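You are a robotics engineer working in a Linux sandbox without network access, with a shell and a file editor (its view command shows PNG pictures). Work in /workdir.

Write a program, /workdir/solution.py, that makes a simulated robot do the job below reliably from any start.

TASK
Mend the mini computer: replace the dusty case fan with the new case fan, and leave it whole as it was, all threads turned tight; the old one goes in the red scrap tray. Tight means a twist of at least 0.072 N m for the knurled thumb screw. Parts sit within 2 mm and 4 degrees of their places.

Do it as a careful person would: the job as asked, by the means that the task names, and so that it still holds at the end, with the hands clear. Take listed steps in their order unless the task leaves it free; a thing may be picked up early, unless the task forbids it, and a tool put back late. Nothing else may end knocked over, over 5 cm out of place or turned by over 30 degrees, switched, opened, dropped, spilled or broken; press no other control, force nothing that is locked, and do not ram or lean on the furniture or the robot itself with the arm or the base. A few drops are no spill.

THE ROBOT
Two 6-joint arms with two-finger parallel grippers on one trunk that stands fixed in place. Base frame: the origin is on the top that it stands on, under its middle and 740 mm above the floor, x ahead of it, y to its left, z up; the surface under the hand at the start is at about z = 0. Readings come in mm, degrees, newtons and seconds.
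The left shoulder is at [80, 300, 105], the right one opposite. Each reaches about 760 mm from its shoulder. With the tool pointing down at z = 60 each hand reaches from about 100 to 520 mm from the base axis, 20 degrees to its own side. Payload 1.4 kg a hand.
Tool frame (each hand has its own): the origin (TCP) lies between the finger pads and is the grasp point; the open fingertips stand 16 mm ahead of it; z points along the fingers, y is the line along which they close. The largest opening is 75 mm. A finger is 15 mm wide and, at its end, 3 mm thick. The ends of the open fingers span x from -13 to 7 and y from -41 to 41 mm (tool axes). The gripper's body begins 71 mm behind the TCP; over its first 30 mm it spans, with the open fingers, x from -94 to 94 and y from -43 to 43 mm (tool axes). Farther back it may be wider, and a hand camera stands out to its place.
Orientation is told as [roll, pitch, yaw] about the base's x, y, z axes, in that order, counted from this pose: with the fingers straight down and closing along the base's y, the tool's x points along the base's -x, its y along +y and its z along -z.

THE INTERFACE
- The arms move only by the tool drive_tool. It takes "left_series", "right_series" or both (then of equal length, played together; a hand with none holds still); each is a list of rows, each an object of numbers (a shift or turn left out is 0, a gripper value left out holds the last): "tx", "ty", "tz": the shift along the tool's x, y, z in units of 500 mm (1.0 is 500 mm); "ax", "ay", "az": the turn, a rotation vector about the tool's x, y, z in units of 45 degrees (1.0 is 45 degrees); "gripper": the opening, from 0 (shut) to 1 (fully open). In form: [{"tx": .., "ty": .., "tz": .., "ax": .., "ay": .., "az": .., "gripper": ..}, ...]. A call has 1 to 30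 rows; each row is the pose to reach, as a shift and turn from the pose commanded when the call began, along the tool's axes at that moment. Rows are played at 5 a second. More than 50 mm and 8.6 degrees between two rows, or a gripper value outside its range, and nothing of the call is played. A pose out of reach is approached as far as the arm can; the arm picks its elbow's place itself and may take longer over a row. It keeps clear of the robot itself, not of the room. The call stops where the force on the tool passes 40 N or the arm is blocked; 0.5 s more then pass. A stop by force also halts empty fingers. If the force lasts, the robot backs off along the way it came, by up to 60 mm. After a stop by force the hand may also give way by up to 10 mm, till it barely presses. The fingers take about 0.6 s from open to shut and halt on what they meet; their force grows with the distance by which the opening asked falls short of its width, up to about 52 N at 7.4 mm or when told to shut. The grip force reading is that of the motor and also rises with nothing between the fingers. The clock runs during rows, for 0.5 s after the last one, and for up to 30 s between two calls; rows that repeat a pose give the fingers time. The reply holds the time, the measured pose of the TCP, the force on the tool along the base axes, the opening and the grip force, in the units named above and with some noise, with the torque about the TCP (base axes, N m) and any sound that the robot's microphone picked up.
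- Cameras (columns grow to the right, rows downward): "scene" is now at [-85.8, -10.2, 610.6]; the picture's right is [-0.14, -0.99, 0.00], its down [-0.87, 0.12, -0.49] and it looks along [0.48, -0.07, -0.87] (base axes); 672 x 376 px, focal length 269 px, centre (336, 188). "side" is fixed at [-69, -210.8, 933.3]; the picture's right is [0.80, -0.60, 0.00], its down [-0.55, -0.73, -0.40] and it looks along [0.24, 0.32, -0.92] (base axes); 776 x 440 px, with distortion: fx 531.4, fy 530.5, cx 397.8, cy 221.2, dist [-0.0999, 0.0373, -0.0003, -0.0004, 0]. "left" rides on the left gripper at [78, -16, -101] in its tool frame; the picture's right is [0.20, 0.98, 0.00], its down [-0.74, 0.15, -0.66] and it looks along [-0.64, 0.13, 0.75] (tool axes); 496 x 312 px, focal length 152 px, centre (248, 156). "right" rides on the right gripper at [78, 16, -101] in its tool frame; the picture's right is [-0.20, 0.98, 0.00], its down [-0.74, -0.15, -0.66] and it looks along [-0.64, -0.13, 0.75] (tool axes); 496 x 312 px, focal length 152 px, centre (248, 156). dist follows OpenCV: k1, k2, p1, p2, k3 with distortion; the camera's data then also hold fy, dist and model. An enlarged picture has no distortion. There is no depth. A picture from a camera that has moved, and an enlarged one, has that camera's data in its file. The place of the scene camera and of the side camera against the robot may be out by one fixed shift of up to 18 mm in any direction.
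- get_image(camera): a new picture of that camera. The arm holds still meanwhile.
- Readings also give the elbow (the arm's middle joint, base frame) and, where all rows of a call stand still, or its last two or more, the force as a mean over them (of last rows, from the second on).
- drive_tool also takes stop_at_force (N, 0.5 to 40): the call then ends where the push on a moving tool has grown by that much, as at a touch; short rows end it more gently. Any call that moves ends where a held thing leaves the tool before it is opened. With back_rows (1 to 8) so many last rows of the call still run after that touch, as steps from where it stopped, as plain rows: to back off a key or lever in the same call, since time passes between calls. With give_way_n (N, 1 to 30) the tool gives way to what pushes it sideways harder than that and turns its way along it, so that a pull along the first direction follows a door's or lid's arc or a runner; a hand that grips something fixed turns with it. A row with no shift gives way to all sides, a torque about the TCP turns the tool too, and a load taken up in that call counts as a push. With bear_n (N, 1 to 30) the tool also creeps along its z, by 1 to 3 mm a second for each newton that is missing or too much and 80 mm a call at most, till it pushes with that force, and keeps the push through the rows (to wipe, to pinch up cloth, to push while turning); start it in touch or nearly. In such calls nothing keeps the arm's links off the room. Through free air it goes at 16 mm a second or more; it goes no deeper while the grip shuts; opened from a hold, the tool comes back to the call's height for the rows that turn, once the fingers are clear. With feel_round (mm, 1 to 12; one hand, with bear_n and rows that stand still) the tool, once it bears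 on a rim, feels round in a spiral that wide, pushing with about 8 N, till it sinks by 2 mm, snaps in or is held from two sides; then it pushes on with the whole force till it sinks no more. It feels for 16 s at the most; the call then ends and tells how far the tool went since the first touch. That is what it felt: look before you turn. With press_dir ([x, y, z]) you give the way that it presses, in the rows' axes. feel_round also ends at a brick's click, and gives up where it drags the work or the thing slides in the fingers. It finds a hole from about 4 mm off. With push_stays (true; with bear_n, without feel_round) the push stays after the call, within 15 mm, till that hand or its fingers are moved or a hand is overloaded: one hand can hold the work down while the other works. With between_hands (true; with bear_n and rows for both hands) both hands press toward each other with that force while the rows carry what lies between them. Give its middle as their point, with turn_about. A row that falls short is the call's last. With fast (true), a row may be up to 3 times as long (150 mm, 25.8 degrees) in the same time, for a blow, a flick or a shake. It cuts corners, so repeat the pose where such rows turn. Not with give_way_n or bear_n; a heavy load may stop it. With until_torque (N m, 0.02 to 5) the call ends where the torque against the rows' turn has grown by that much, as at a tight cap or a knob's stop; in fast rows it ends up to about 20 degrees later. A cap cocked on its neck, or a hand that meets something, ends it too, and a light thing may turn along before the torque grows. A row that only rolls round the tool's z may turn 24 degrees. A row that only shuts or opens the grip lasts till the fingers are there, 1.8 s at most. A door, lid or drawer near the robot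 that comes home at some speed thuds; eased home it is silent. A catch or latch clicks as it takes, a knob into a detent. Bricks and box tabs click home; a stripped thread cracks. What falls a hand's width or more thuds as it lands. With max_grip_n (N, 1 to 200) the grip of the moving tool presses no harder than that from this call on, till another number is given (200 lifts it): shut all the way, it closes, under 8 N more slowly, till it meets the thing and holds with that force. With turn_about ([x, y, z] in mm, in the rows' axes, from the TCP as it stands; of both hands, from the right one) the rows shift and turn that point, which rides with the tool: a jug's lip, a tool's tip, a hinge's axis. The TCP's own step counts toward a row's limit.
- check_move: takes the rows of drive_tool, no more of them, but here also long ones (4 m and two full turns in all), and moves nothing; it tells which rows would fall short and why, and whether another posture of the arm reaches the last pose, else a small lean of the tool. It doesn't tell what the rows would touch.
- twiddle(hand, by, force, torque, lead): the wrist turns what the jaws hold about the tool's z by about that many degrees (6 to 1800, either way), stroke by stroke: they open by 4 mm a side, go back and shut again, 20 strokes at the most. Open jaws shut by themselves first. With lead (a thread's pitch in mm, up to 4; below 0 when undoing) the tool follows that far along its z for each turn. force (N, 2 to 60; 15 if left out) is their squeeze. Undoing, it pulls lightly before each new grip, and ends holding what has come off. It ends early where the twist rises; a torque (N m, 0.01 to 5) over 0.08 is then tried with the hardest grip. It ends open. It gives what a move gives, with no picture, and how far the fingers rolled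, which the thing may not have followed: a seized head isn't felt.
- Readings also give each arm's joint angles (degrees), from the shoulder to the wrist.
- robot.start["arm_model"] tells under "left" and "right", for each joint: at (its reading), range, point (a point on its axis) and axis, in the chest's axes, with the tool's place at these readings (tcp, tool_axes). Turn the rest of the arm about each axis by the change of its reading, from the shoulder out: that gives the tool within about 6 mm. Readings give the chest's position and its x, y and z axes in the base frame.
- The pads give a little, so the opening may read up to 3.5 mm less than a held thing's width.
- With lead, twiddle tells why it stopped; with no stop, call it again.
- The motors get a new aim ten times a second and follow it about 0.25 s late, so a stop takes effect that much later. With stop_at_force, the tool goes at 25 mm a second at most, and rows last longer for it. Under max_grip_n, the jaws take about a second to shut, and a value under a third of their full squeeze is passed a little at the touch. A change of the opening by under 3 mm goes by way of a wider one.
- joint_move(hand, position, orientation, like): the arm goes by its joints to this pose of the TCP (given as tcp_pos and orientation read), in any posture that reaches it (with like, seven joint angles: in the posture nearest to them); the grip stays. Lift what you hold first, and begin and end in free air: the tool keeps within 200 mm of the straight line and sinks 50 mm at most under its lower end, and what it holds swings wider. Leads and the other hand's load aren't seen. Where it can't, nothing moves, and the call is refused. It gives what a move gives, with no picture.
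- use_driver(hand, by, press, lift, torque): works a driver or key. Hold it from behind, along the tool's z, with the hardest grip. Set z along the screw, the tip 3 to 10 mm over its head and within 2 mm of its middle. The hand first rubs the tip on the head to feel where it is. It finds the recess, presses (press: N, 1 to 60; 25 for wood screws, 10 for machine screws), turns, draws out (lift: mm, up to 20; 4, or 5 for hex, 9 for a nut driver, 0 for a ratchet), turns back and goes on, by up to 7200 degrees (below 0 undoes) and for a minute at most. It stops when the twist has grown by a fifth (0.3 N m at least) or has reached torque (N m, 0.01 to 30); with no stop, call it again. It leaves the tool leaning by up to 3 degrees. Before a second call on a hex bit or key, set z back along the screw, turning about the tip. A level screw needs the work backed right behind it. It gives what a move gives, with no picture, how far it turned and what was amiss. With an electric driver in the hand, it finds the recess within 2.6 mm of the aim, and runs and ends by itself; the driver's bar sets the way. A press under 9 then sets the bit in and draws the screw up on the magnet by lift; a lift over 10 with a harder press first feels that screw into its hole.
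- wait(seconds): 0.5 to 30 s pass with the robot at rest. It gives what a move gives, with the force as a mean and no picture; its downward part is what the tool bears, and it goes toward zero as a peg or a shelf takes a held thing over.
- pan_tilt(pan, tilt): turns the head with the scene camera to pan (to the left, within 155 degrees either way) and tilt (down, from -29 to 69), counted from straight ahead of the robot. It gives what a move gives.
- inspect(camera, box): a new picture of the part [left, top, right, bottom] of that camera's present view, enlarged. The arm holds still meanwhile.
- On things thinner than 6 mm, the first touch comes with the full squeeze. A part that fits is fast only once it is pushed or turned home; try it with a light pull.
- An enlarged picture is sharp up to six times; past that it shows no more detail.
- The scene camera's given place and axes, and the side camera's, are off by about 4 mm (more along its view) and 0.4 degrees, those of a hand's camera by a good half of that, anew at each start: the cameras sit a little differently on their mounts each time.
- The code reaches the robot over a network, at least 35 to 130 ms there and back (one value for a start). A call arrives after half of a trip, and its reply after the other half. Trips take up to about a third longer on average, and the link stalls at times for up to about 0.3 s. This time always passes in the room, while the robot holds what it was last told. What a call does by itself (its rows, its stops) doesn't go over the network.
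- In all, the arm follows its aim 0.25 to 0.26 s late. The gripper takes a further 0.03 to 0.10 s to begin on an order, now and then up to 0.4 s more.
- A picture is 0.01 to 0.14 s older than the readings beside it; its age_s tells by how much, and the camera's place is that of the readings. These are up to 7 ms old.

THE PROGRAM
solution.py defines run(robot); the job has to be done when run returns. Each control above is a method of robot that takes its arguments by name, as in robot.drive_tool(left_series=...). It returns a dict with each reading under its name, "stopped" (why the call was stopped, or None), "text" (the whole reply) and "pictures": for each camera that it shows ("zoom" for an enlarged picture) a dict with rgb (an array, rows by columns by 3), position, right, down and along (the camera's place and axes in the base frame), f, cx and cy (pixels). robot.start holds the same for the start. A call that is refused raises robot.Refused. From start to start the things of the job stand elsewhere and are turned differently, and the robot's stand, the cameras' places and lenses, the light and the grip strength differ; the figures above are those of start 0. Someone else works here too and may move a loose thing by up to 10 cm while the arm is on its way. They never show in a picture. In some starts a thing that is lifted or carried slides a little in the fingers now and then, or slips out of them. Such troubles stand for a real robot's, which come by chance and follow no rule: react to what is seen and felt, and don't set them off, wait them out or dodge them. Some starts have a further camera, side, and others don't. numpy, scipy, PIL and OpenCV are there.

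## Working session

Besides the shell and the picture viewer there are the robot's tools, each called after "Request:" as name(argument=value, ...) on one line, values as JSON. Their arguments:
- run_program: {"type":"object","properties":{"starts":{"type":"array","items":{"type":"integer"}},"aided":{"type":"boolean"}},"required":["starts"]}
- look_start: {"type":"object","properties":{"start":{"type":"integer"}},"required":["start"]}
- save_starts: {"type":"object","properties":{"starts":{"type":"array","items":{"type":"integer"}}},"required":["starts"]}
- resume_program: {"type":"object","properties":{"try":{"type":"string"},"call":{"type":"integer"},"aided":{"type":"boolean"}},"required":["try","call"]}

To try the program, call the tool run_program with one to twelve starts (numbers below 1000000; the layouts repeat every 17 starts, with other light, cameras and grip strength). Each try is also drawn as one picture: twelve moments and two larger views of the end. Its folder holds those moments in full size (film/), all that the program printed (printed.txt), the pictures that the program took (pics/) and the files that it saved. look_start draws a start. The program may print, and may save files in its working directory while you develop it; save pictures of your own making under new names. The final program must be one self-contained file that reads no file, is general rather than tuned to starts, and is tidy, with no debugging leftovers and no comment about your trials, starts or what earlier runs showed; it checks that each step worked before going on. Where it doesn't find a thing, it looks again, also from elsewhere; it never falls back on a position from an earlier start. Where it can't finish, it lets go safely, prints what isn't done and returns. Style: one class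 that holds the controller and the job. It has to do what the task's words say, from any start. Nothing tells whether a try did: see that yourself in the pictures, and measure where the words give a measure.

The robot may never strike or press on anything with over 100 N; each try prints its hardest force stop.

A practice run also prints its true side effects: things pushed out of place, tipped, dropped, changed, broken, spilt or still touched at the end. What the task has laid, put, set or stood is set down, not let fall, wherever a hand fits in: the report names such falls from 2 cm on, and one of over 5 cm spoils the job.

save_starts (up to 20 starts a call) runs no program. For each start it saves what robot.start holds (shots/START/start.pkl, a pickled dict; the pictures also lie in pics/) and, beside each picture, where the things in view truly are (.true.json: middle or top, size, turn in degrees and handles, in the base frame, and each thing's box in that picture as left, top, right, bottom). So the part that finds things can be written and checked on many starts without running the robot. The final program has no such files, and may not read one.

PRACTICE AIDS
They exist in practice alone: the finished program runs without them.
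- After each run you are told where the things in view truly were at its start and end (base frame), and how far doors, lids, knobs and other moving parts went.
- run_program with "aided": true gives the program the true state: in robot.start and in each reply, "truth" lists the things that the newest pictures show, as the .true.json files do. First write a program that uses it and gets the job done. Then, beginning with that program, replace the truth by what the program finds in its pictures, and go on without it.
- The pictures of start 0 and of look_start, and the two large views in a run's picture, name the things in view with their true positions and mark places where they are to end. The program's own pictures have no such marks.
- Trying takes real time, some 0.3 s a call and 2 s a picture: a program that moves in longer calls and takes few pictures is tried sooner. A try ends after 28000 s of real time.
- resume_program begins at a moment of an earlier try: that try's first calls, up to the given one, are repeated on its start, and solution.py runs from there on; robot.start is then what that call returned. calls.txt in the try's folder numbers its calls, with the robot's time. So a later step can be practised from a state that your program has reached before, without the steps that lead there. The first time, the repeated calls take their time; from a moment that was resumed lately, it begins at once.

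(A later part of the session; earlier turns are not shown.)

```bash
cd /workdir && sed -n 1,420p src/e_job.py
```

```text
# ---------------------------------------------------------------- the job

FAIR, LIKELY, SURE = 0.6, 0.7, 0.8    # shares of a model's edges found in the picture
CELL = 4.0                     # size of a square of the table's map
TABLE = np.dstack([*np.mgrid[-120:600:CELL, -680:680:CELL], np.zeros((180, 340))])
LEVEL = [frame((0, 0, z)) for z in (0, 26, 52)]    # the ways in which a thing may lie
ASLANT = [frame((0, 0, 35), axes=rotation(turn)) for turn in ((28, 0, 0), (-28, 0, 0), (0, 28, 0), (0, -28, 0))]
SLOTS = {"left": slice(0, 6), "right": slice(6, 12), "scene": slice(12, 18), "case": slice(18, 21)}


def lookup(heights, points):
    i, j = np.rint((points[:, :2] - TABLE[0, 0, :2]) / CELL).astype(int).T
    return heights[np.clip(i, 0, TABLE.shape[0] - 1), np.clip(j, 0, TABLE.shape[1] - 1)]


def under(item, margin, pose=None):
    """The squares of the map that a thing covers."""
    local = apply(inv(levelled(item.pose if pose is None else pose, 0)), TABLE)
    return (abs(local) < item.size / 2 + margin)[..., :2].all(axis=2)


class FanSwap:
    """Steers the arms by sight and does the job. A step that fails raises RuntimeError."""

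    def __init__(self, robot):
        self.robot = robot
        self.now = dict(robot.start)
        self.arms = {side: make_arm(robot.start, side) for side in ("left", "right")}
        self.lenses = {name: make_view(robot.start["pictures"][name]) for name in ("left", "right", "scene")}
        self.case, self.lid, self.screw, self.tray = make_case(), make_lid(), make_screw(), make_tray()
        self.bridge, self.duct, self.old_fan, self.new_fan = make_bridge(), make_duct(), make_old_fan(), make_new_fan()
        self.top = self.lid        # what shows where the computer is: its lid or its open case
        self.heights = self.tops = TABLE[..., 2]    # maps of the table, with the case hollow and with it full
        self.tried = []            # the holds tried in this step
        # A Kalman filter over the arms' joint errors, the scene camera's error and the case's x, y and yaw.
        self.state = np.zeros(21)
        self.doubt = np.diag(np.square([1.8, 1.5, 1.5, 2, 2.5, 2.5] * 2 + [10, 10, 10, 0.4, 0.4, 0.4, 999, 999, 999.0]))

    # ------------------------------------------------------------ moving

    def tool(self, arm):
        """Where the hand truly is, as far as known."""
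        return chain(arm, arm.links + self.state[SLOTS[arm.side]])[0]

    def opening(self, arm):
        return self.now[arm.side + "_opening"]

    def push(self, arm):
        return self.now[arm.side + "_force"][2]

    def aims_for(self, arm, poses):
        """The commands for these true poses, each joint led by its friction and play; the last joints and lead."""
        errors, slack = self.state[SLOTS[arm.side]], FRICTION + PLAY
        joints, lead, aims = arm.links, arm.lead, []
        for pose in poses:
            wanted = solve(arm, pose, joints + errors, arm.limits[BEND, 1] - 4.5 + min(errors[BEND], 0)) - errors
            joints, lead = wanted, np.clip(lead + 4 * (wanted - joints), -slack, slack)
            aims.append(chain(arm, joints + lead)[0])
        return aims, joints, lead

    def play(self, arm, rows, **options):
        self.now.update(self.robot.drive_tool(**{arm.side + "_series": rows}, **options))
        motors = solve(arm, read_pose(self.now, arm.side), read_joints(self.now, arm.side))
        arm.links = np.clip(arm.links, motors - PLAY, motors + PLAY)

    def drive(self, arm, poses, settle=4, **options):
        """Take the hand through the poses; tells why it was stopped, if it was."""
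        aims, arm.due, arm.lead = self.aims_for(arm, poses)
        aims = filled([arm.aim] + aims, 48, 8.4) + aims[-1:] * settle
        for first in range(0, len(aims), 30):
            self.play(arm, rows_for(arm.aim, aims[first:first + 30]), **options)
            arm.aim = aims[first:first + 30][-1]
            if self.now["stopped"] or "out of reach" in self.now["text"]:
                arm.aim, arm.lead = read_pose(self.now, arm.side), np.zeros(6)
                return self.now["stopped"] or "out of reach"
        return None

    def fly(self, arm, poses, heed=0.4, **options):
        """Move through free air, and back if the way is barred. Part of what the hand misses is heeded from now on."""
        way = [self.tool(arm)] + poses
        stopped = self.drive(arm, poses, **options)
        if arm.held and not self.grips(arm, arm.held):
            raise RuntimeError(f"the {arm.held.name} has slipped out of the fingers")
        if stopped:
            reached = np.argmin([norm(gap(self.tool(arm), pose)) for pose in poses])
            self.drive(arm, way[reached::-1])
            raise RuntimeError(f"the {arm.side} arm's way is barred: {stopped}")
        miss = gap(chain(arm, arm.due)[0], chain(arm, arm.links)[0])
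        arm.aim = moved(arm.aim, miss if norm(miss) > 6 else miss * heed)
        if norm(miss) > 20:
            raise RuntimeError(f"the {arm.side} arm fell short")

    def glide(self, arm, goal, **options):
        self.fly(arm, straight(self.tool(arm), goal, 12), **options)

    def feel(self, arm, goal):
        """Move up or down in short, slow stages; tells whether something held the hand back."""
        poses = straight(self.tool(arm), goal, 2)
        for first in range(0, len(poses), 3):
            stage, lag = poses[first:first + 3], 3.2 if first else 5
            stopped = self.drive(arm, stage, 1, stop_at_force=22)
            if stopped or abs(self.push(arm)) > 9 or self.tool(arm)[2, 3] > max(stage[-1][2, 3], goal[2, 3]) + lag:
                return True
        return False

    def nudge(self, arm, shift):
        """Shift the command a little, with each joint's lead left as it is: the steadiest way to creep on."""
        rows, arm.aim = rows_for(arm.aim, [frame(shift) @ arm.aim] * 2), frame(shift) @ arm.aim
        self.play(arm, rows)

    def way(self, arm, start, goal, item=None, in_hand=None):
        """The hand's way to the goal or to above it. A carried item keeps low, just clear of what is under it."""
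        poses, points = across_table(arm, start, goal, 185 if item else 230), np.vstack(finger_hulls(60))
        lowest, end = max(start[2, 3], goal[2, 3], HOVER), [at_height(goal, max(goal[2, 3], HOVER))]
        if item:
            points = np.vstack([points, apply(in_hand, footprint(item))])
            lowest, end = 40 + inv(in_hand)[2, 3], []
        levels = np.array([(lookup(self.tops, apply(pose, points)) + 12 - apply(pose, points)[:, 2]).max()
                           for pose in poses])
        rows_apart = abs(np.arange(len(poses))[:, None] - np.arange(len(poses)))
        levels = (levels - 12 * np.maximum(rows_apart - 2, 0)).max(axis=1)
        return [at_height(pose, max(level, lowest)) for pose, level in zip(poses, levels)] + end

    def travel(self, arm, goal):
        way = self.way(arm, self.tool(arm), goal, arm.held, arm.in_hand)
        self.fly(arm, filled([self.tool(arm), way[0]] + way, 24, 7.5))

    def can_move(self, arm, poses):
        """Ask the robot about the commands for these poses, and about the last pose itself, where the hand will be."""
        aims, joints, _ = self.aims_for(arm, poses[::-1 - len(poses) // 29][::-1])
        if norm(gap(chain(arm, joints + self.state[SLOTS[arm.side]])[0], poses[-1])) > 2:
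            return False
        rows = rows_for(arm.aim, aims + poses[-1:])
        return "fall short" not in self.robot.check_move(**{arm.side + "_series": rows})["text"]

    def tightness(self, arm, poses):
        """The cost of getting to these poses and through them: none if the arm has room to spare on all sides."""
        poses = self.way(arm, self.tool(arm), poses[0])[::-2][::-1] + poses
        for spare, cost in ((18, 0), (9, 2), (0, 6)):
            shifts = (-spare, spare, 0), (-spare, -spare, 0), (spare, 0, 0)
            if all(self.can_move(arm, [frame(shift) @ pose for pose in poses]) for shift in shifts):
                return cost
        return np.inf

    def rest(self, arm):
        """Swing the arm out to its side, out of the scene camera's view of the table."""
        goal = around(arm, 330, 92 * arm.outward, ALOFT)
        if norm(gap(self.tool(arm), goal)) > 30:
            self.travel(arm, goal)

    def open_to(self, arm, opening):
        self.play(arm, [{"gripper": min(opening / 75, 1.0)}] * 2)

    def pinch(self, arm, item, force):
        self.play(arm, [{"gripper": 0.0}] * 2, max_grip_n=force)
        return self.grips(arm, item)

    def grips(self, arm, item):
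        return abs(self.opening(arm) - item.width) < 3.5

    # ------------------------------------------------------------ seeing

    def view(self, camera, points=None):
        """A new picture, enlarged about the points; `slopes` tell how the filter's errors move its `pivot`."""
        lens, arm, errors = self.lenses[camera], self.arms.get(camera), self.state[SLOTS[camera]]
        if arm:
            pivot, slopes = chain(arm, arm.links + errors)
            pose, hulls = pivot @ arm.mount, [apply(pivot, hull) for hull in finger_hulls(self.opening(arm), 1)]
        else:
            pose = pivot = moved(lens.pose, errors)
            slopes, hulls = np.eye(6), []
        size = np.array(lens.hidden.shape[::-1], float)
        low, high = np.zeros(2), size
        if points is not None:
            pixels = np.clip(project(SimpleNamespace(**{**vars(lens), "pose": pose}), points), 0, size)
            low, high = pixels.min(axis=0), pixels.max(axis=0)
        half = size / 2 * np.clip(((high - low) / size).max(), 1 / 6, 1)
        middle = np.clip((low + high) / 2, half, size - half)
        reply = self.robot.inspect(camera=camera, box=np.r_[middle - half, middle + half].tolist())
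        view = behind(make_view(reply["pictures"]["zoom"], pose), hulls)
        view.camera, view.pivot, view.slopes = camera, pivot[:3, 3], slopes
        return view

    def learn(self, view, fit):
        """Feed a sight of the computer to the filter, and correct the view and the fit by what it has learnt."""
        own, (x, y, yaw) = SLOTS[view.camera], self.state[SLOTS["case"]]
        miss = gap(fit.pose, frame((x, y, 0), yaw) @ self.top.seat)
        slopes = np.zeros((6, len(self.state)))
        slopes[:, own] = view.slopes
        slopes[:3] += np.radians(np.cross(slopes[3:].T, fit.pose[:3, 3] - view.pivot)).T
        slopes[[0, 1, 5], SLOTS["case"]] = -np.eye(3)
        noise = fit.doubt + np.diag(np.square([0.6, 0.6, 0.6, 0.3, 0.3, 0.2])) * (1 + min(norm(miss) / 12, 2) ** 2)
        self.loosen(view.camera, 0.03 if view.camera in self.arms else 0)
        for slid in (0.05, 3, 100):
            doubt = self.doubt + np.diag([0] * 18 + [slid ** 2] * 3)
            spread = slopes @ doubt @ slopes.T + noise
            if miss @ np.linalg.solve(spread, miss) < 40:
                gain = doubt @ slopes.T @ inv(spread)
                self.state, self.doubt = self.state + gain @ miss, doubt - gain @ spread @ gain.T
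                step = view.slopes @ (gain @ miss)[own]
                view.pose, fit.pose = moved(view.pose, step, view.pivot), moved(fit.pose, step, view.pivot)
                return
        self.loosen(view.camera, 0.3)

    def loosen(self, slot, amount):
        """Tell the filter that these values may have changed by about so much."""
        self.doubt[SLOTS[slot], SLOTS[slot]] += amount ** 2 * np.eye(len(self.state[SLOTS[slot]]))

    def clear_sight(self, camera, item, pose, margin):
        """A view of a thing at this pose, with what stands in its way marked."""
        arm, view = self.arms.get(camera), self.view(camera, hull_of(item, pose, margin))
        if arm and arm.held and arm.held is not item:
            view = behind(view, [hull_of(arm.held, self.tool(arm) @ arm.in_hand)])
        for box in (self.case, self.tray):
            if box.pose is not None and item is not box and item is not self.lid:
                view = behind(view, walls_between(box, view.pose[:3, 3], pose[:3, 3]))
        return view

    def sight(self, camera, item, leeways):
        """Fit a thing near where it was last seen, with growing leeway; gives the view, or None if it isn't there."""
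        guess = levelled(item.pose, item.pose[2, 3]) if item is self.top or item is self.tray else item.pose
        sights = []
        for leeway in leeways:
            view = self.clear_sight(camera, item, guess, 6 + 6 * leeway)
            sights.append((find(view, item, guess, *leeway * np.array([6, 2, 2.5, 1.2])), view))
            if sights[-1][0].share > SURE:
                break
        fit, view = max(sights, key=lambda sight: sight[0].share)
        if fit.share < FAIR:
            return None
        if item is self.top:
            self.learn(view, fit)
            self.case.pose = fit.pose @ inv(item.seat)
        item.pose = fit.pose
        return view

    def look(self, camera, item, leeways=(1, 3)):
        view = self.sight(camera, item, leeways)
        if not view:
            raise RuntimeError(f"the {item.name} is not where it was")
        return view

    def outlooks(self):
        """Wide views of the table: the scene camera's first, then the hands' from several places."""
        yield self.view("scene")
        for arm in self.arms.values():
            for direction in (30, -20, -60):
                self.travel(arm, aloft(arm, direction))
                yield self.view(arm.side)
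            self.rest(arm)

    def candidates(self, outlook, item):
        """Fits of a thing in one patch of the table after another, outward from where it was; each with its view."""
        rivals = [other for other in (self.case, self.old_fan, self.new_fan)
                  if other is not item and other.size[0] == item.size[0]]
        middle = (250, 0) if item.pose is None else item.pose[:2, 3]
        fallen = item.pose is not None and bool(item.grips)
        for shift in sorted(np.mgrid[-200:201:200, -400:401:200].reshape(2, -1).T, key=norm):
            patch = frame((*(middle + shift), 0))
            if in_sight(outlook, project(outlook, apply(patch, corners_of(-60, 60, -60, 60, 0, 0)))).any():
                view = self.view(outlook.camera, hull_of(item, patch, 130))
                lies = LEVEL + ASLANT if fallen and not shift.any() else LEVEL
                rough = max((find(view, item, patch @ lie, 110, 180, 6, 6) for lie in lies), key=lambda fit: fit.share)
                view = self.clear_sight(outlook.camera, item, rough.pose, 25)
                fit, *others = [find(view, each, rough.pose, 20, 10, 12, 10) for each in [item] + rivals]
                possible = -25 < fit.pose[2, 3] < 85 and tilt_of(fit.pose) < (60 if fallen else 12)
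                if possible and all(fit.share > other.share for other in others):
                    yield fit, view

    def search(self, item):
        for outlook in self.outlooks():
            best = LIKELY
            for fit, view in self.candidates(outlook, item):
                if fit.share > best:
                    best, item.pose = fit.share, self.oriented(view, fit.pose) if item is self.lid else fit.pose
                if best > SURE:
                    break
            if best > LIKELY:
                return self.clear_view()
        raise RuntimeError(f"the {item.name} cannot be found")

    def locate(self, item):
        """Find a thing with the scene camera, wherever it has got to."""
        if item.pose is None or not self.sight("scene", item, (1.5, 4)):
            self.search(item)
            if item is self.top:
                self.state[SLOTS["case"]] = *item.pose[:2, 3], yaw_of(item.pose)
                self.loosen("case", 100)
                self.look("scene", item)

    def oriented(self, view, lid_pose):
        """The lid's outline is square: the thumb screw tells which corner is which."""
        turned = [lid_pose @ frame(yaw=yaw) for yaw in (0, 90, 180, 270)]
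        head = apply(inv(self.lid.seat) @ raised(self.screw.seat, 14), footprint(self.screw, 0))
        pixels = project(view, [apply(pose, head) for pose in turned]).astype(np.float32)
        return turned[cv2.remap(view.smooth, pixels, None, cv2.INTER_LINEAR).std(axis=(1, 2)).argmax()]

    def clear_view(self):
        for arm in self.arms.values():
            self.rest(arm)

    def covered(self):
        return norm(gap(self.case.pose, self.lid.pose)[:2]) < 140

    def survey(self):
        self.clear_view()
        self.locate(self.lid)
        if not self.covered():
            self.locate(self.case)

    def map_table(self, item=None):
        """How high things may stand on the table, the item left out: what shows against the bare mat is free."""
        view = self.view("scene")
        colours = np.log(view.smooth)
        pixels = project(view, TABLE[45:120:5, 60:-60:5])
        samples = np.array([colours[int(v), int(u)] for u, v in pixels[in_sight(view, pixels)]])
        colours -= samples[(norm(samples[:, None] - samples, axis=2) < 0.05).sum(axis=1).argmax()]
        shade = colours.mean(axis=2)
        bare = (norm(colours - shade[..., None], axis=2) < 0.045) & (abs(shade) < 0.25)
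        if item:
            computer = behind(view, [hull_of(self.case, self.case.pose)]).hidden
            bare |= behind(view, [hull_of(item, item.pose, 6)]).hidden > computer
        view.hidden = cv2.morphologyEx(np.uint8(~bare), cv2.MORPH_CLOSE, np.ones((3, 3)))
        covered = [~in_sight(view, project(view, TABLE + (0, 0, z))) for z in range(0, 140, 10)]
        heights = 10.0 * np.logical_and.accumulate(covered).sum(axis=0)
        beyond = TABLE[..., 0] - self.case.pose[0, 3] - 80
        backdrop = cv2.blur(np.float32((heights > 100) & (beyond > 0)), (15, 15)) > 0.6
        backdrop = (cv2.dilate(np.uint8(backdrop), np.ones((13, 13))) > 0) & (beyond > 0)
        heights[backdrop] = 1.6 * beyond[backdrop]    # the leaflet behind the computer leans back
        for part in (self.lid, self.bridge, self.duct, self.new_fan):
            if part.pose is not None and part.pose[2, 3] < 8:
                heights[under(part, 12) & (heights > 28)] = 28
        for middle, radius in [((0, 0), 62)] + [(arm.base[:2], 112) for arm in self.arms.values()]:
            distance = norm(TABLE[..., :2] - middle, axis=2)
            heights[(42 < distance) & (distance < radius) & (heights > 18)] = 18    # the robot's foot plates
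        heights[TABLE[..., 0] < -64] = 0    # the floor shows behind the robot
        for box, floor in ((self.tray, FLOOR), (self.case, 15)):
            rim = box.size[2]
            heights[under(box, 7) | under(box, 0.8 * rim) & (heights > rim)] = rim
            heights[under(box, -9)] = floor
        heights[under(self.duct, -8, self.case.pose @ self.duct.seat)] = 27    # the heat sink
        self.heights = heights
        self.tops = np.where(under(self.case, 0), self.case.size[2], heights)

    # ------------------------------------------------------------ getting ready

    def wake(self, arm):
        """Lift the hand clear, and find from its own fingers how its camera truly sits."""
        self.glide(arm, at_height(self.tool(arm), ALOFT))
        self.open_to(arm, 75)
        edges, spread, brightest = finger_edges(self.opening(arm)), (3, 3, 3, 0.01, 0.01, 0.01), 0
        for direction, roll in ((-20, 0), (-45, -40), (-45, -70), (0, 40), (40, 0), (70, 40)):
            self.travel(arm, aloft(arm, direction, roll))
            view = self.view(arm.side, apply(self.tool(arm), corners_of(-35, 12, -58, 58, -25, 20)))
            view.smooth = brightest = np.maximum(brightest, view.smooth)
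            view.pose, view.hidden = arm.mount, 0 * view.hidden
            fit = max((refine(view, frame(), edges, spread, (14, 10, 7, 5, 3, 2, 2), frame((x, y, 0)))
                       for x in (-3, 0, 3) for y in (-3, 0, 3)), key=lambda fit: fit.hits)
            if fit.share > SURE:
                break
        if fit.share < FAIR:
            raise RuntimeError(f"the {arm.side} camera does not show its fingers")
        arm.mount = inv(fit.pose) @ arm.mount
        self.rest(arm)

    def calibrate(self, arm):
        """Look at the computer from several sides, so that the filter learns the arm's errors."""
        reach, direction = bearing(arm, self.case.pose[:3, 3])
        reach, sights = min(reach - 20, 350), 0
        for back, z, roll in ((20, 130, 0), (0, 115, -75), (0, 115, 75), (80, 150, 0), (0, 115, 35), (0, 115, -35)):
            self.travel(arm, around(arm, reach - back, direction + roll / 15, z, roll))
            sights += bool(self.sight(arm.side, self.top, (2 if sights else 5, 7)))
            if sights == 4:
                break
        self.rest(arm)
        if sights < 3:
            raise RuntimeError(f"the {arm.side} camera does not show the computer")

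    # ------------------------------------------------------------ choosing grasps and places

    def crowding(self, item, hand):
        """How badly the open fingers, and far less the gripper above them, would meet other things."""
        depths = []
        for hull in finger_hulls(item.width + 12):
            points = apply(hand, np.linspace(hull[:4], hull[4:], 12).reshape(-1, 3))
            depths.append(np.clip(lookup(self.heights, points) - np.maximum(points[:, 2], 5), 0, 30).max())
        return 0.1 * depths[0] + 0.7 * max(depths[1:])

    def holds(self, item):
        """The better ways in which a hand can take the item, with their cost; those already tried cost more."""
        options = [(strain(arm, item.pose @ grip) + self.crowding(item, item.pose @ grip) + tilt_of(grip) / 3
                    + 3 * sum(arm is one and grip is other for one, other in self.tried), arm, grip)
                   for arm in self.arms.values() for grip in item.grips]
        most = 45
        for cost, arm, grip in sorted(options, key=lambda option: option[0]):
            if cost < most:
                cost += self.tightness(arm, [raised(item.pose @ grip, -3)])
            if cost < most:
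                most = min(most, cost + 8)
                yield cost, arm, grip

    def plan(self, item, holds, goals):
        """The arm, grip and goal with which the item is moved most easily and can be taken again upright, or None."""
        options = [(cost + strain(arm, upright(goal @ grip)) + abs(gap(item.pose, goal)).sum() / 300, arm, grip, goal)
                   for cost, arm, grip in holds for goal in goals]
        least, best, asked = 60, None, set()
        for cost, arm, grip, goal in sorted(options, key=lambda option: option[0]):
            hand, region = goal @ grip, (arm.side, id(grip), round(yaw_of(goal)), *goal[:2, 3] // 48)
            if cost < least:
                cost += max(self.crowding(item, hand), self.crowding(item, upright(hand)))
            if cost >= least or region in asked:
                continue
            way = self.way(arm, item.pose @ grip, hand, item, inv(grip))
            cost += max(0, *(pose[2, 3] - HOVER for pose in way)) / 20
            for poses in ([upright(hand)], way + [raised(hand, -6)]):
                if cost < least:
                    cost += self.tightness(arm, poses)
                    asked.add(region)
            if cost < least:
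                least, best = cost - 0.1, SimpleNamespace(arm=arm, grip=grip, goal=goal)
```

```bash
cd /workdir && sed -n 420,900p src/e_job.py; cat t30.py
```

```text
                least, best = cost - 0.1, SimpleNamespace(arm=arm, grip=grip, goal=goal)
        return best

    def free_places(self, item):
        """Poses on the bare table before the robot, with room all round and more of it toward the new fan."""
        places, used = [], self.heights + under(self.new_fan, 25) * (item is not self.new_fan) + (TABLE[..., 0] < 30)
        for yaw in (0, 90):
            room = (abs(rotation((0, 0, yaw)) @ item.size)[:2] + 36) / CELL
            taken = cv2.dilate(used, np.ones(room.astype(int) | 1), borderValue=1)
            for point in TABLE[::4, ::4][taken[::4, ::4] == 0]:
                places += [frame(point, yaw), frame(point, yaw + 180)]
        return places

    # ------------------------------------------------------------ handling the parts

    def see_held(self, arm):
        """Measure how the thing lies in the fingers now; gives how far it has swung between them."""
        item, before = arm.held, arm.in_hand
        item.pose = self.tool(arm) @ before
        if not self.grips(arm, item):
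            raise RuntimeError(f"the {item.name} has slipped out of the fingers")
        self.look(arm.side, item, (1, 3, 8))
        arm.in_hand = inv(self.tool(arm)) @ item.pose
        return abs(gap(before, arm.in_hand)[4])

    def pick(self, arm, item, grip):
        """Line the hand up by sight, grip the thing and draw it gently off its pins."""
        self.tried.append((arm, grip))
        self.open_to(arm, item.width + 11)
        self.travel(arm, item.pose @ grip)
        self.look(arm.side, item, (2, 5))
        for _ in range(5):
            self.glide(arm, item.pose @ raised(grip, 14), stop_at_force=28)
            self.look(arm.side, item)
            if norm(gap(self.tool(arm), item.pose @ raised(grip, 14)) * (1, 1, 1, 0.5, 0.5, 1)) < 2:
                break
        self.feel(arm, item.pose @ grip)
        if norm(gap(self.tool(arm), item.pose @ grip)) > 4.5 or not self.pinch(arm, item, 25):
            raise RuntimeError(f"the fingers did not get the {item.name}")
        arm.held, arm.in_hand, taken_at = item, inv(self.tool(arm)) @ item.pose, self.tool(arm)
        self.loosen("case", 2)
        top, self.top = self.top, self.case
        if self.feel(arm, raised(taken_at, item.entry + 3.5)) or self.see_held(arm) > 3 and item is top:
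            self.feel(arm, taken_at)
            self.let_go(arm)
            self.top = top
            raise RuntimeError(f"the {item.name} does not come up freely")

    def let_go(self, arm):
        """Ease off, open and rise."""
        item, arm.held = arm.held, None
        for _ in range(4):
            self.drive(arm, [raised(self.tool(arm), 0.3 + np.clip(self.push(arm) - 8, 0, 12) / 6)])
            if self.push(arm) < 7:
                break
        item.pose = self.tool(arm) @ arm.in_hand
        self.open_to(arm, item.width + 9)
        self.loosen("case", 2)
        self.glide(arm, at_height(self.tool(arm), min(self.tool(arm)[2, 3] + 50, HOVER)))

    def lower(self, arm, goal):
        """Lower the held thing, level, till it rests on what is below, and let it go."""
        self.feel(arm, raised(goal, -12) @ inv(arm.in_hand))
        if (self.tool(arm) @ arm.in_hand)[2, 3] > goal[2, 3] + 9:
            for heights in (self.heights, self.tops):
                heights[under(arm.held, 30, goal)] += 30
            raise RuntimeError(f"something is in the way under the {arm.held.name}")
        self.let_go(arm)

    def set_down(self, arm, goal):
        item = arm.held
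        self.glide(arm, raised(goal, 30) @ inv(arm.in_hand))
        self.see_held(arm)
        self.lower(arm, goal)
        self.look(arm.side, item)

    def seat_of(self, item):
        return nearest(alike(item, self.case.pose @ item.seat), item.pose)

    def misfit(self, item):
        """How far the item's corners are beside its seat, and how far above or below it."""
        corners = footprint(item, 0)
        offsets = apply(inv(self.seat_of(item)) @ item.pose, corners) - corners
        return norm(offsets[:, :2], axis=1).max(), abs(offsets[:, 2]).max()

    def seated(self, item, high=3.2):
        aside, above = self.misfit(item)
        return aside < 2.5 and above < high

    def over_seat(self, arm, height):
        return raised(self.seat_of(arm.held), height) @ inv(arm.in_hand)

    def see_both(self, arm):
        """Measure the held thing and the case, which the lid would hide."""
        self.see_held(arm)
        if arm.held is not self.lid:
            self.look(arm.side, self.case)

    def push_home(self, arm, shift):
        """Lower the held thing the last way into its seat; tells whether it got there."""
        self.feel(arm, self.over_seat(arm, -3) @ shift)
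        self.loosen("case", 1)
        self.see_both(arm)
        return self.seated(arm.held, 2 + arm.held.entry / 5)

    def insert(self, arm):
        """Line the held thing up just above its pins and lower it; where it catches, lift it and try a little aside."""
        item = arm.held
        self.see_both(arm)
        self.glide(arm, self.over_seat(arm, item.entry + 8))
        for aside in ((0, 0), (0.8, 0), (-0.8, 0), (0, 0.7), (0, -0.7), (1.4, 0), (-1.4, 0)):
            shift = frame((*aside, 0))
            for tolerance in np.arange(0.5, 1.2, 0.07):
                self.see_both(arm)
                goal = self.over_seat(arm, item.entry + 3) @ shift
                if norm(gap(self.tool(arm), goal) * (1, 1, 0.2, 0.3, 0.3, 1)) < tolerance:
                    break
                self.glide(arm, goal)
            if self.push_home(arm, shift):
                return self.let_go(arm)
            self.feel(arm, self.over_seat(arm, item.entry + 3))
        raise RuntimeError(f"the {item.name} does not go into its seat")

    def hanging_screw(self, arm):
        """Where the thumb screw should be that rides in the held lid."""
        return self.tool(arm) @ arm.in_hand @ inv(self.lid.seat) @ raised(self.screw.seat, LOOSE)

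    def offset(self, camera, item, pose, hulls=()):
        """How far beside this pose a camera sees a thing at the screw's corner; not a number if it doesn't see it."""
        view = behind(self.view(camera, hull_of(self.screw, raised(self.case.pose @ self.screw.seat, 8), 25)), hulls)
        fit = find(view, item, pose, 8, 0, 0.01, 0.01)
        return gap(pose, fit.pose)[:3] * (1 if fit.share > 0.45 else np.nan)

    def steer_screw(self, arm, aside):
        """Lower the lid bit by bit with the screw over its hole; tells whether the screw went in or was pushed up."""
        hanging = self.offset(arm.side, self.screw, self.hanging_screw(arm))
        if not norm(hanging) < 4:
            raise RuntimeError("the thumb screw does not hang upright in the lid")
        sight = gap(self.tool(arm) @ arm.mount, raised(self.hanging_screw(arm), 24))
        slant = norm(sight[:2] / sight[2])
        for _ in range(30):
            reckoned = gap(self.case.pose @ self.screw.seat, self.hanging_screw(arm))[:3] - (0, 0, SAG)
            screw = raised(self.hanging_screw(arm), max(THREAD - reckoned[2], 0))
            x, y, z = reckoned + self.offset("scene", self.screw, raised(screw, -SAG)) - aside
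            pushed = self.offset(arm.side, self.screw, screw) - hanging
            if not (norm(pushed) < 2.3 * slant and (z > self.screw.entry or np.hypot(x, y) < 2)):
                return False
            if z < THREAD:
                self.case.pose[:2, 3] += (reckoned + hanging + pushed)[:2]    # the hole is where the screw stands now
                return True
            astray = 0 < z - self.screw.entry < 2.5 and np.hypot(x, y) > 0.7
            self.nudge(arm, (-0.5 * x, -0.5 * y, -0.2 if astray else -1.2))
        return False

    def close_lid(self, arm):
        """Put the lid on. The screw in it has to meet its hole within a millimetre, or it would topple out."""
        for _ in range(6):
            self.glide(arm, self.over_seat(arm, 55))
            self.see_held(arm)
            aside = self.offset("scene", self.case, self.case.pose, hulls=[hull_of(self.lid, self.lid.pose)])
            if np.isnan(aside).any():
                raise RuntimeError("the thumb screw's hole is not where it was")
            for height in (23, 17):
                self.glide(arm, self.over_seat(arm, height))
                self.see_held(arm)
                if tilt_of(self.lid.pose) > 1.5 + height / 7:
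                    raise RuntimeError("the lid hangs aslant in the fingers")
            if self.steer_screw(arm, aside) and self.push_home(arm, frame()):
                return self.let_go(arm)
            self.feel(arm, self.over_seat(arm, 12))
        raise RuntimeError("the lid does not go on")

    def back_off(self):
        """Set down on a free place what a hand still holds, and take the hands up."""
        for arm in self.arms.values():
            item = arm.held
            if item:
                item.pose = self.tool(arm) @ arm.in_hand
                arm.held = item if self.pinch(arm, item, 25) else None
            if arm.held:
                self.travel(arm, self.tool(arm))
                plan = self.plan(item, [(0, arm, inv(arm.in_hand))], self.free_places(item))
                if not plan:
                    raise RuntimeError(f"there is no free place for the {item.name}")
                self.travel(arm, plan.goal @ plan.grip)
                self.lower(arm, plan.goal)
            elif self.tool(arm)[2, 3] < HOVER - 4:
                self.open_to(arm, self.opening(arm) + 6)
                self.glide(arm, at_height(self.tool(arm), HOVER))

    # ------------------------------------------------------------ the steps

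    def find_part(self, item):
        self.survey()
        self.sight("scene", self.tray, (1.5, 4))
        if item.pose is None:
            item.pose = self.case.pose @ item.seat
        if item is not self.lid:
            self.locate(item)
        self.map_table(item)

    def fetch(self, item, plan):
        """Pick the item up and carry it to above its goal; gives the arm and the goal."""
        if not plan:
            raise RuntimeError(f"no hand can take the {item.name} to its place")
        self.pick(plan.arm, item, plan.grip)
        self.travel(plan.arm, plan.goal @ inv(plan.arm.in_hand))
        return plan.arm, plan.goal

    def set_aside(self, item):
        self.find_part(item)
        self.set_down(*self.fetch(item, self.plan(item, self.holds(item), self.free_places(item))))

    def in_tray(self, item):
        return norm(apply(inv(self.tray.pose), item.pose[:3, 3])) < 35 and tilt_of(item.pose) < 8

    def scrap(self, item):
        self.clear_view()
        self.locate(self.tray)
        self.find_part(item)
        arm, goal = self.fetch(item, self.plan(item, self.holds(item), alike(item, levelled(self.tray.pose, FLOOR))))
        self.look(arm.side, self.tray, (2, 5))
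        self.set_down(arm, nearest(alike(item, self.tray.pose @ frame((0, 0, FLOOR))), goal))
        if not self.in_tray(item):
            raise RuntimeError(f"the {item.name} is not in the tray")

    def nearer_places(self, item):
        """Free places from which the item has less far to go and to turn into its seat."""
        seat = self.seat_of(item)
        rest = abs(gap(item.pose, seat)).sum() - 40
        return [place for place in self.free_places(item) if abs(gap(place, seat)).sum() < rest]

    def fit_part(self, item, plan):
        arm = plan.arm
        if item is self.lid:    # once held, it will hide the case from the hand's camera
            self.travel(arm, plan.goal @ plan.grip)
            self.look(arm.side, self.case, (2, 5))
            self.fetch(item, plan)
            self.close_lid(arm)
        else:
            self.fetch(item, plan)
            self.insert(arm)
            self.look(arm.side, self.case)
        self.look(arm.side, item)

    def build_in(self, item):
        """Put the item in its seat; from an awkward spot it goes to a free place first, to be taken upright there."""
        for _ in range(4):
            self.find_part(item)
            if not self.seated(item):
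                holds = list(self.holds(item))
                plain = [(cost, arm, grip) for cost, arm, grip in holds if tilt_of(grip) < 1]
                plan = self.plan(item, plain, alike(item, self.case.pose @ item.seat))
                if plan and not self.covered():
                    self.fit_part(item, plan)
                else:
                    plan = self.plan(item, holds, self.nearer_places(item))
                    self.set_down(*self.fetch(item, plan or self.plan(item, holds, self.free_places(item))))
            if self.seated(item):
                self.top = self.lid if item is self.lid else self.case
                return
        raise RuntimeError(f"the {item.name} does not sit in its place")

    def screw_rise(self):
        """How far the thumb screw stands above its tight place, by the scene camera."""
        self.survey()
        view = self.look("scene", self.lid)
        seat = self.case.pose @ self.screw.seat
        fit = max((refine(view, seat, self.screw.looks[0], (0.01, 1, 9, 0.01, 0.01, 0.01), (6, 5, 5), raised(seat, z))
                   for z in range(0, 12, 2)), key=lambda fit: fit.hits)
        if fit.share < FAIR:
            raise RuntimeError("the thumb screw is not in its hole")
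        return fit.pose[2, 3] - seat[2, 3]

    def over_screw(self, arm, rise, roll):
        """The hand's pose on the screw's head, rolled from the middle of the wrist's range."""
        hand = raised(self.case.pose @ self.screw.seat @ self.screw.grips[0], rise)
        return moved(hand, np.r_[0, 0, 0, self.case.pose[:3, 2] * (bearing(arm, hand[:3, 3])[1] + roll - yaw_of(hand))])

    def grip_screw(self, arm, rise, roll, force):
        here = self.tool(arm)
        if norm(gap(here, self.over_screw(arm, rise, 0))[:3]) > 10:
            self.open_to(arm, 30)
            self.travel(arm, self.over_screw(arm, rise, roll))
            self.look(arm.side, self.lid)
            self.glide(arm, self.over_screw(arm, rise + 15, roll))
            if self.feel(arm, self.over_screw(arm, rise, roll)):
                raise RuntimeError("the fingers do not get round the thumb screw")
        else:
            start = wrapped(yaw_of(here) - bearing(arm, here[:3, 3])[1])
            rolls = np.linspace(start, roll, int(abs(roll - start) / 7.5) + 2)
            self.fly(arm, [self.over_screw(arm, rise, each) for each in rolls[1:]])
        self.loosen("case", 2)
        self.look(arm.side, self.lid)
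        for tolerance in (1, 1, 1.2, 1.4, 1.6):
            if norm(gap(self.tool(arm), self.over_screw(arm, rise, roll))[:3] * (1, 1, 0.5)) > tolerance:
                self.fly(arm, [self.over_screw(arm, rise, roll)], heed=(0.4, 0.4, 0, 0.4, 0.4, 0.4))
        if not self.pinch(arm, self.screw, force):
            raise RuntimeError("the fingers did not get the thumb screw")

    def turn_screw(self, arm, first, last, **options):
        """Take the screw from one rise to another by half turns; each also undoes the drag of those before it.

        The hand keeps low, for a screw at the top of its thread is easily lifted out of its hole.
        """
        sense, home = np.sign(last - first), self.over_screw(arm, 0, 0)
        for rise in np.arange(first, last, sense * PITCH / 2).clip(0, THREAD):
            self.grip_screw(arm, rise, -90 * sense, 30)
            sunk = frame((0, 0, min(gap(self.over_screw(arm, rise, 0), self.tool(arm))[2], 0)))
            shift = np.r_[np.clip(0.4 * gap(self.over_screw(arm, 0, 0), home)[:2], -3, 3), 0 if sense > 0 else -1.2]
            stroke = [frame(part * shift) @ sunk @ self.over_screw(arm, rise, (180 * part - 90) * sense)
                      for part in np.linspace(0, 1, 27)[1:]]
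            stopped = self.drive(arm, stroke, 0, **options)
            self.open_to(arm, 27)
            if stopped:
                break

    def twist(self, arm, start):
        """Roll the hand on from this angle step by step; gives the mean twist that it meets toward the end."""
        twists = []
        for roll in start - 6 * np.arange(1, 9):
            self.drive(arm, [self.over_screw(arm, 0, roll)], 0)
            twists.append(self.now[arm.side + "_wrist_torque"][2])
        return np.mean(twists[3:])

    def screw_arm(self):
        return min(self.arms.values(), key=lambda arm: abs(bearing(arm, self.over_screw(arm, 0, 0)[:3, 3])[0] - 280))

    def undo_screw(self):
        """Turn the screw out by its whole thread, and on till it has been seen twice at the top of it."""
        self.survey()
        rises = [0]
        for _ in range(4):
            self.turn_screw(self.screw_arm(), np.clip(rises[-1], 0, THREAD - 1), THREAD)
            rises.append(self.screw_rise())
            if min(rises[-2:]) > THREAD - 0.8:
                return
        raise RuntimeError("the thumb screw does not come up")

    def take_off_lid(self):
        if self.tried and self.top is self.lid:    # the screw may still hold it
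            self.undo_screw()
        self.set_aside(self.lid)

    def tighten_screw(self):
        """Run the screw down, turn on till the fingers slip, and weigh that twist against the empty hand's."""
        rise = max(self.screw_rise(), 0)
        arm = self.screw_arm()
        self.turn_screw(arm, rise, -1.5, until_torque=0.12)
        for force in (30, 40, 50):
            self.grip_screw(arm, 0, 48, force)
            twist = self.twist(arm, 48)
            self.open_to(arm, 27)
            twist -= self.twist(arm, 0)
            if twist > TIGHT:
                break
        else:
            raise RuntimeError("the thumb screw is not tight yet")
        if self.screw_rise() > 1.6:
            self.undo_screw()
            raise RuntimeError("the thumb screw jammed before it was down")
        print(f"The thumb screw bears {twist:.2f} N m.")

    def finish(self):
        self.survey()
        self.locate(self.tray)
        self.locate(self.old_fan)
        if not self.in_tray(self.old_fan):
            self.scrap(self.old_fan)
            self.clear_view()

    def persist(self, step, *items):
        """Try a step till it has worked, each time with empty hands; tells whether it did."""
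        self.tried = []
        for _ in range(8):
            try:
                self.back_off()
                step(*items)
                return True
            except (RuntimeError, self.robot.Refused) as trouble:
                print(f"Trouble: {trouble}.")
        return False

    def give_up(self):
        """Where no free place was to be had, put what is held on whatever lies under it."""
        for arm in self.arms.values():
            if arm.held:
                with suppress(RuntimeError, self.robot.Refused):
                    self.feel(arm, at_height(self.tool(arm), 10))
                    self.let_go(arm)

    def get_ready(self):
        for arm in self.arms.values():
            self.wake(arm)
        self.survey()
        self.locate(self.tray)
        self.locate(self.new_fan)
        for arm in self.arms.values():
            self.calibrate(arm)

    def steps(self):
        parts = self.new_fan, self.duct, self.bridge, self.lid
        return [("find the things", self.get_ready),
                ("undo the thumb screw", self.undo_screw),
                ("take off the lid", self.take_off_lid),
                *((f"take out the {item.name}", self.set_aside, item) for item in (self.bridge, self.duct)),
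                ("put the dusty fan in the scrap tray", self.scrap, self.old_fan),
                *((f"fit the {item.name}", self.build_in, item) for item in parts),
                ("tighten the thumb screw", self.tighten_screw),
                ("look the work over", self.finish)]

    def run(self):
        steps = self.steps()
        while steps and self.persist(*steps[0][1:]):
            steps.pop(0)
        if steps and not self.persist(self.clear_view):
            self.give_up()
        print("Not done: " + "; ".join(step[0] for step in steps) + "." if steps else "Done.")


def run(robot):
    FanSwap(robot).run()
from mp2 import *
for a,p in (('050_start92',frame((-0.9,62.2,0),54.4)),):
    j,item=job_at(a+'/',6); item.pose=frame((7,135.3,0),54); j.map_table(item); H=j.heights; item.pose=p
    for arm in j.arms.values():
      for c,g in sorted(((strain(arm,item.pose@g)+j.crowding(item,item.pose@g)+tilt_of(g)/3,g) for g in item.grips),key=lambda o:o[0])[:12]:
        print(f'{arm.side} {c:.1f} y{yaw_of(g):.0f} t{tilt_of(g):.0f} {g[:2,3].round(1)} roll{wrapped(yaw_of(item.pose@g)-bearing(arm,item.pose[:3,3])[1]):.0f} s{strain(arm,item.pose@g):.1f} c{j.crowding(item,item.pose@g):.1f}', apply(item.pose@g,WRIST).round())
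```

```bash
cd /workdir && cat mp2.py | head -40; grep -n "grips" src/b_models.py; sed -n 1,200p src/b_models.py
```

```text
import sys,os,pickle,zlib,glob
src=''.join(open(f).read() for f in sorted(glob.glob('/workdir/src/[a-z]_*.py'))); exec(src)
from lib import grid,loadviews,getview
np.set_printoptions(precision=2,suppress=True,linewidth=200)
def job_at(run,step):
    """job at the end of the step's find_part"""
    R=loadviews(run); d=pickle.loads(zlib.decompress(open(f'{R[0].d}/state{step}.bin','rb').read()))
    j=FanSwap.__new__(FanSwap)
    j.case,j.lid,j.screw,j.tray=make_case(),make_lid(),make_screw(),make_tray(); j.bridge,j.duct,j.old_fan,j.new_fan=make_bridge(),make_duct(),make_old_fan(),make_new_fan()
    for k,p in d.pop('poses').items(): getattr(j,k).pose=p
    vars(j).update(d); j.tried=[]
    fitted={r.n for r in R}; n=d['calls']+1
    while not(os.path.exists(f'{R[0].d}/v{n:04d}.png') and n not in fitted): n+=1
    p,f,c,s=d['lens']['scene']; rgb=cv2.imread(f'{R[0].d}/v{n:04d}.png')[...,::-1]
    j.view=lambda *a: make_view(dict(rgb=rgb,f=f,cx=c[0]+.5,cy=c[1]+.5),moved(p,j.state[12:18]))
    item={2:j.lid,3:j.bridge,4:j.duct,5:j.old_fan,6:j.new_fan,7:j.duct,8:j.bridge,9:j.lid}[step]
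    if item.pose is None: item.pose=j.case.pose@item.seat
    return j,item
def mapim(j):
    H=j.tops; im=cv2.applyColorMap(np.clip(H*1.2,0,255).astype(np.uint8)[::-1,::-1],cv2.COLORMAP_JET); im[H[::-1,::-1]==0]=255; im=cv2.resize(im,None,fx=2,fy=2,interpolation=cv2.INTER_NEAREST)
    for x in range(0,600,100):
        for y in range(-600,700,100): cv2.circle(im,(int((680-y)*.5),int((600-x)*.5)),2 if x or y else 5,(0,0,0),-1)
    return im
if __name__=='__main__':
    ims=[]
    for a in sys.argv[1:]:
        run,step=a.split(':'); j,item=job_at(run,int(step)); j.map_table(item); ims+=[mapim(j),j.view().rgb[...,::-1]]
    grid(ims,2)
19:    grips = [hand_pose((0, 0, grip_z), yaw) @ lean for lean in leans for yaw in grip_yaws]
22:                           width=width, grips=grips, pose=None)
# ---------------------------------------------------------------- the things
# Each thing has its origin in the middle of its underside. The case's x points away from its ports.

BRIGHT, DARK = (1, 1, 1), (-1, -1, -1)
SCREW_AT = (-59.0, -59.0)      # the thumb screw's axis in the case and in the lid
THREAD, PITCH = 4.1, 0.7       # how far it rises till it is free, and how far in one turn
LOOSE = 0.9                    # how much higher it sits in the lid when it only hangs there
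SAG = 0.7                      # how much lower than reckoned the soft arm carries the lid
FLOOR = 4.0                    # the height of the tray's floor
TIGHT = 0.1                    # N m: the 0.072 that is asked, and a margin for the reading's noise


def thing(name, size, symmetry, looks, details=(), seat=None, entry=0, width=0, grip_z=0, grip_yaws=()):
    """`looks` are its edges against different grounds, `details` sharpen a fit that is nearly right.

    `seat` is its place in the case, and pins or a lip guide it over the last `entry` mm down to there.
    """
    leans = [moved(np.eye(4), np.array([0, 0, 0, 0, lean, 0]), np.array([0, 0, 13])) for lean in (0, -20, 20, -35, 35)]
    grips = [hand_pose((0, 0, grip_z), yaw) @ lean for lean in leans for yaw in grip_yaws]
    return SimpleNamespace(name=name, size=np.array(size, float), symmetry=symmetry, details=list(details),
                           looks=[np.vstack(look) for look in looks], seat=seat and frame(seat), entry=entry,
                           width=width, grips=grips, pose=None)


def make_case():
    edges = [circle(*SCREW_AT, 58, 5.1, BRIGHT, 24)]
    for radius, tint in ((6.2, (1, 0, 1)), (3.85, (-1, 0, -1))):
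        corners = circle(0, 0, 58, radius, tint, 12)
        corners[:, :2] += 68.8 * np.sign(corners[:, :2])
        edges += [corners, outline(*(68.8 + radius) * np.array([-1, 1, -1, 1]), 58, tint, trim=radius, step=3)]
    return thing("computer", (150, 150, 58), 360, [edges], [circle(*SCREW_AT, 58, 1.66, DARK, 12)], seat=(0, 0, 0))


def make_lid():
    black = (-0.3, -1, -0.3)
    far = outline(-75, 75, -75, 75, 8, black, -1, step=3)
    looks = [[far, outline(-75, 75, -75, 75, z, tint, 1, step=3)] for z, tint in ((6, black), (8, (1, -1, 1)))]
    vents = [circle(5.27 * (i - 3.5), 5.27 * (j - 3.5), 20.4, 1.6, DARK, 4) for i in range(8) for j in range(8)]
    return thing("lid", (150, 150, 8), 360, looks, vents,
                 seat=(0, 0, 52), entry=8, width=48, grip_z=28, grip_yaws=(0, 90))


def make_screw():
    looks = [[circle(0, 0, 23.8, 8.2, BRIGHT, 48)], [circle(0, 0, 25, 7.4, BRIGHT, 48)]]
    return thing("thumb screw", (16.5, 16.5, 25), 0, looks,
                 seat=(*SCREW_AT, 50), entry=8, width=16, grip_z=32, grip_yaws=range(0, 360, 30))


def make_bridge():
    foot = outline(-11.5, 11.5, -40.7, 40.7, 3.6, (1, 1, -2), 1, step=3)
    plate = slab(-19.1, 19.1, -64.1, 64.1, 0.4, 3.4, (-1, -1, 2), step=3)
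    past_fins = plate[(plate[:, 2] < 1) | (abs(plate[:, 1]) > 42)]    # seen from low down, the fins hide the far edge
    looks = [[foot, outline(-11.7, 11.7, -40, 40, 13, tint, -1, step=3), edges]
             for tint, edges in (((1, 1, -2), plate), (DARK, past_fins))]
    holes = [circle(0, y, 3.4, 2.3, (0.3, 0, -1), 10) for y in (-56, 56)]
    return thing("drive bridge", (38, 128, 13.5), 180, looks, holes,
                 seat=(-12, 0, 42.5), entry=8, width=24, grip_z=22.5, grip_yaws=(90, 270))


def make_duct():
    arrow = [(11.6, -4.8), (31.5, -4.8), (31.5, -12.6), (48.1, 0), (31.5, 12.6), (31.5, 4.8), (11.6, 4.8)]
    edges = [outline(-57.2, 57.2, -27, 27, 10, (1, 0, 0), step=3), circle(-30.2, 0, 10, 17.7, (-1, 0, 0), 40)]
    edges += [edge((*a, 10), (*b, 10), (0, 0.5, 1), step=3) for a, b in zip(arrow, arrow[1:] + arrow[:1])]
    holes = [circle(-30.2 + d, -d, 10, 2.0, (-1, 0, 0), 10) for d in (-20, 20)]
    return thing("air duct", (115, 54, 10), 360, [edges], holes,
                 seat=(8.2, 12, 30), entry=8, width=54, grip_z=19.5, grip_yaws=(0, 180))


def make_fan(name, looks):
    holes = [circle(x, y, 10, 1.8, DARK, 8) for x in (-20, 20) for y in (-20, 20)]
    return thing(name, (50, 50, 10), 90, looks, holes,
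                 seat=(-22, 12, 20), entry=18, width=50, grip_z=19.5, grip_yaws=(0, 90, 180, 270))


def make_old_fan():
    wheel = [circle(0, 0, 10, 23, DARK, 40), circle(0, 0, 9.2, 10.45, BRIGHT, 24)]
    return make_fan("dusty fan", [wheel + [outline(-25, 25, -25, 25, 10, (0, 1, 0.3))],
                                  wheel + [slab(-25, 25, -25, 25, 0, 10, (-1, -0.3, -0.7))]])


def make_new_fan():
    hub = [circle(0, 0, 9.9, 8, (-1, -0.3, 0.3), 32), circle(0, 0, 9.2, 10.45, BRIGHT, 24)]
    return make_fan("new fan", [hub + [slab(-25, 25, -25, 25, 0, 10, DARK)],
                                hub + [outline(-25, 25, -25, 25, 10, (1, -0.5, 1))]])


def make_tray():
    edges = [outline(-49, 49, -59, 59, z, (1, -0.6, 0), side, trim=9, step=3) for z, side in ((29.4, -1), (1, 1))]
    return thing("scrap tray", (100, 120, 30), 180, [edges])


def finger_edges(opening):
    """The outline of the open fingers as the hand's camera sees it, in the tool frame."""
    inner = [(-29.3, 0, -15.8), (-17.9, 0, 0.64), (-5.46, 0, 14.2), (5.5, 0, 14.2)]
    tip = [(5.56, 1.2, 14.2), (5.56, 2.2, 14.2)]
    outer = [(5.23, 3.3, 11.7), (5.16, 7.71, -12.32), (5.34, 16.43, -33.8)]
    edges = []
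    for side in (1, -1):
        for line, step in ((inner, 1.5), (tip, 0.25), (outer, 1.5)):
            line = ((np.array(line) + (0, opening / 2, 0)) * (1, side, 1))[::-side]
            edges += [edge(a, b, DARK, step=step) for a, b in zip(line, line[1:])]
    return np.vstack(edges)


def finger_hulls(opening, stretch=1.4):
    """Convex bodies that cover the gripper and its fingers, in the tool frame; unstretched, as its camera sees them."""
    sections = [(15, -6, 3.5), (-12, -27, 8), (-70, -67, 33)]
    hulls = [corners_of(-94, 30, -70, 70, -100, -71)]
    for side in (1, -1):
        rings = [[(x, side * (opening / 2 + y), z) for x in (back * stretch, 6) for y in (0, thick)]
                 for z, back, thick in sections]
        hulls += [np.array(a + b) for a, b in zip(rings, rings[1:])]
    return hulls


def hull_of(item, pose, margin=0.0):
    x, y = item.size[:2] / 2 + margin
    return apply(pose, corners_of(-x, x, -y, y, 0, item.size[2]))


def walls_between(box, eye, point):
    """Those walls of an open box that stand between an eye and a point."""
    for yaw in (0, 90, 180, 270):
        side, (x, y, z) = box.pose @ frame(yaw=yaw), abs(rotation((0, 0, yaw)) @ box.size) * (0.5, 0.5, 1)
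        if np.prod(apply(inv(side), [eye, point])[:, 0] - (x - 1)) < 0:
            yield apply(side, corners_of(x - 2.5, x, 3 - y, y - 3, 0, z))


def footprint(item, margin=6):
    x, y = item.size[:2] / 2 + margin
    return np.array([(a, b, 0) for a in np.linspace(-x, x, 13) for b in np.linspace(-y, y, 13)])


def alike(item, pose):
    """The poses that cannot be told from this one."""
    return [pose @ frame(yaw=yaw) for yaw in range(0, 360, item.symmetry or 30)]


def nearest(poses, other):
    return min(poses, key=lambda pose: norm(gap(pose, other)))
```

```bash
cd /workdir && awk '{print $4}' runs/053_start200/calls.txt | tail -150 | uniq -c; ls runs/053_start200/pics | tail -20; cat probe51.py
```

```text
     22 check_move
      5 inspect
     27 check_move
      5 inspect
     27 check_move
      5 inspect
     27 check_move
      5 inspect
     27 check_move
815_zoom.json
815_zoom.png
816_zoom.json
816_zoom.png
817_zoom.json
817_zoom.png
818_zoom.json
818_zoom.png
819_zoom.json
819_zoom.png
847_zoom.json
847_zoom.png
848_zoom.json
848_zoom.png
849_zoom.json
849_zoom.png
850_zoom.json
850_zoom.png
851_zoom.json
851_zoom.png

def run(robot):
    import time, re
    job = FanSwap(robot)
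    job.state[:12] = [-2.8,0.3,1.6,4.4,-0.8,1.1,3.3,-0.3,1.,-2.2,0.9,3.8]
    for arm in job.arms.values():
        job.glide(arm, at_height(job.tool(arm), ALOFT))
        job.rest(arm)
    for x, y, yaw in ((-1,62,54),(55,80,1),(55,80,45),(75,30,10),(75,30,55),(90,0,0),(90,0,45),(10,95,10),(10,95,54),(50,50,20),(50,50,65)):
        out = []
        for arm in job.arms.values():
            for gy in (0, 90, 180, 270):
                for lean in (0, -20, 20, -35, 35, -50, 50):
                    hand = frame((x, y, 0), yaw) @ hand_pose((0, 0, 19.5), gy) @ moved(np.eye(4), np.array([0, 0, 0, 0, lean, 0]), np.array([0, 0, 13]))
                    w = apply(hand, WRIST); reach, d = bearing(arm, w); roll = wrapped(yaw_of(hand) - d)
                    if abs(roll) > 125 or norm(np.linspace(arm.base[:2], w[:2], 20), axis=1).min() < 85 or reach < 150: continue
                    t = job.tightness(arm, [raised(hand, -3)])
                    if t < 99: out.append(f'{arm.side[0]} roll{roll:.0f} lean{lean} w{norm(w[:2]):.0f} s{strain(arm, hand):.0f} T{t};')
                    else: out.append('-')
        print((x, y, yaw), *out)
```

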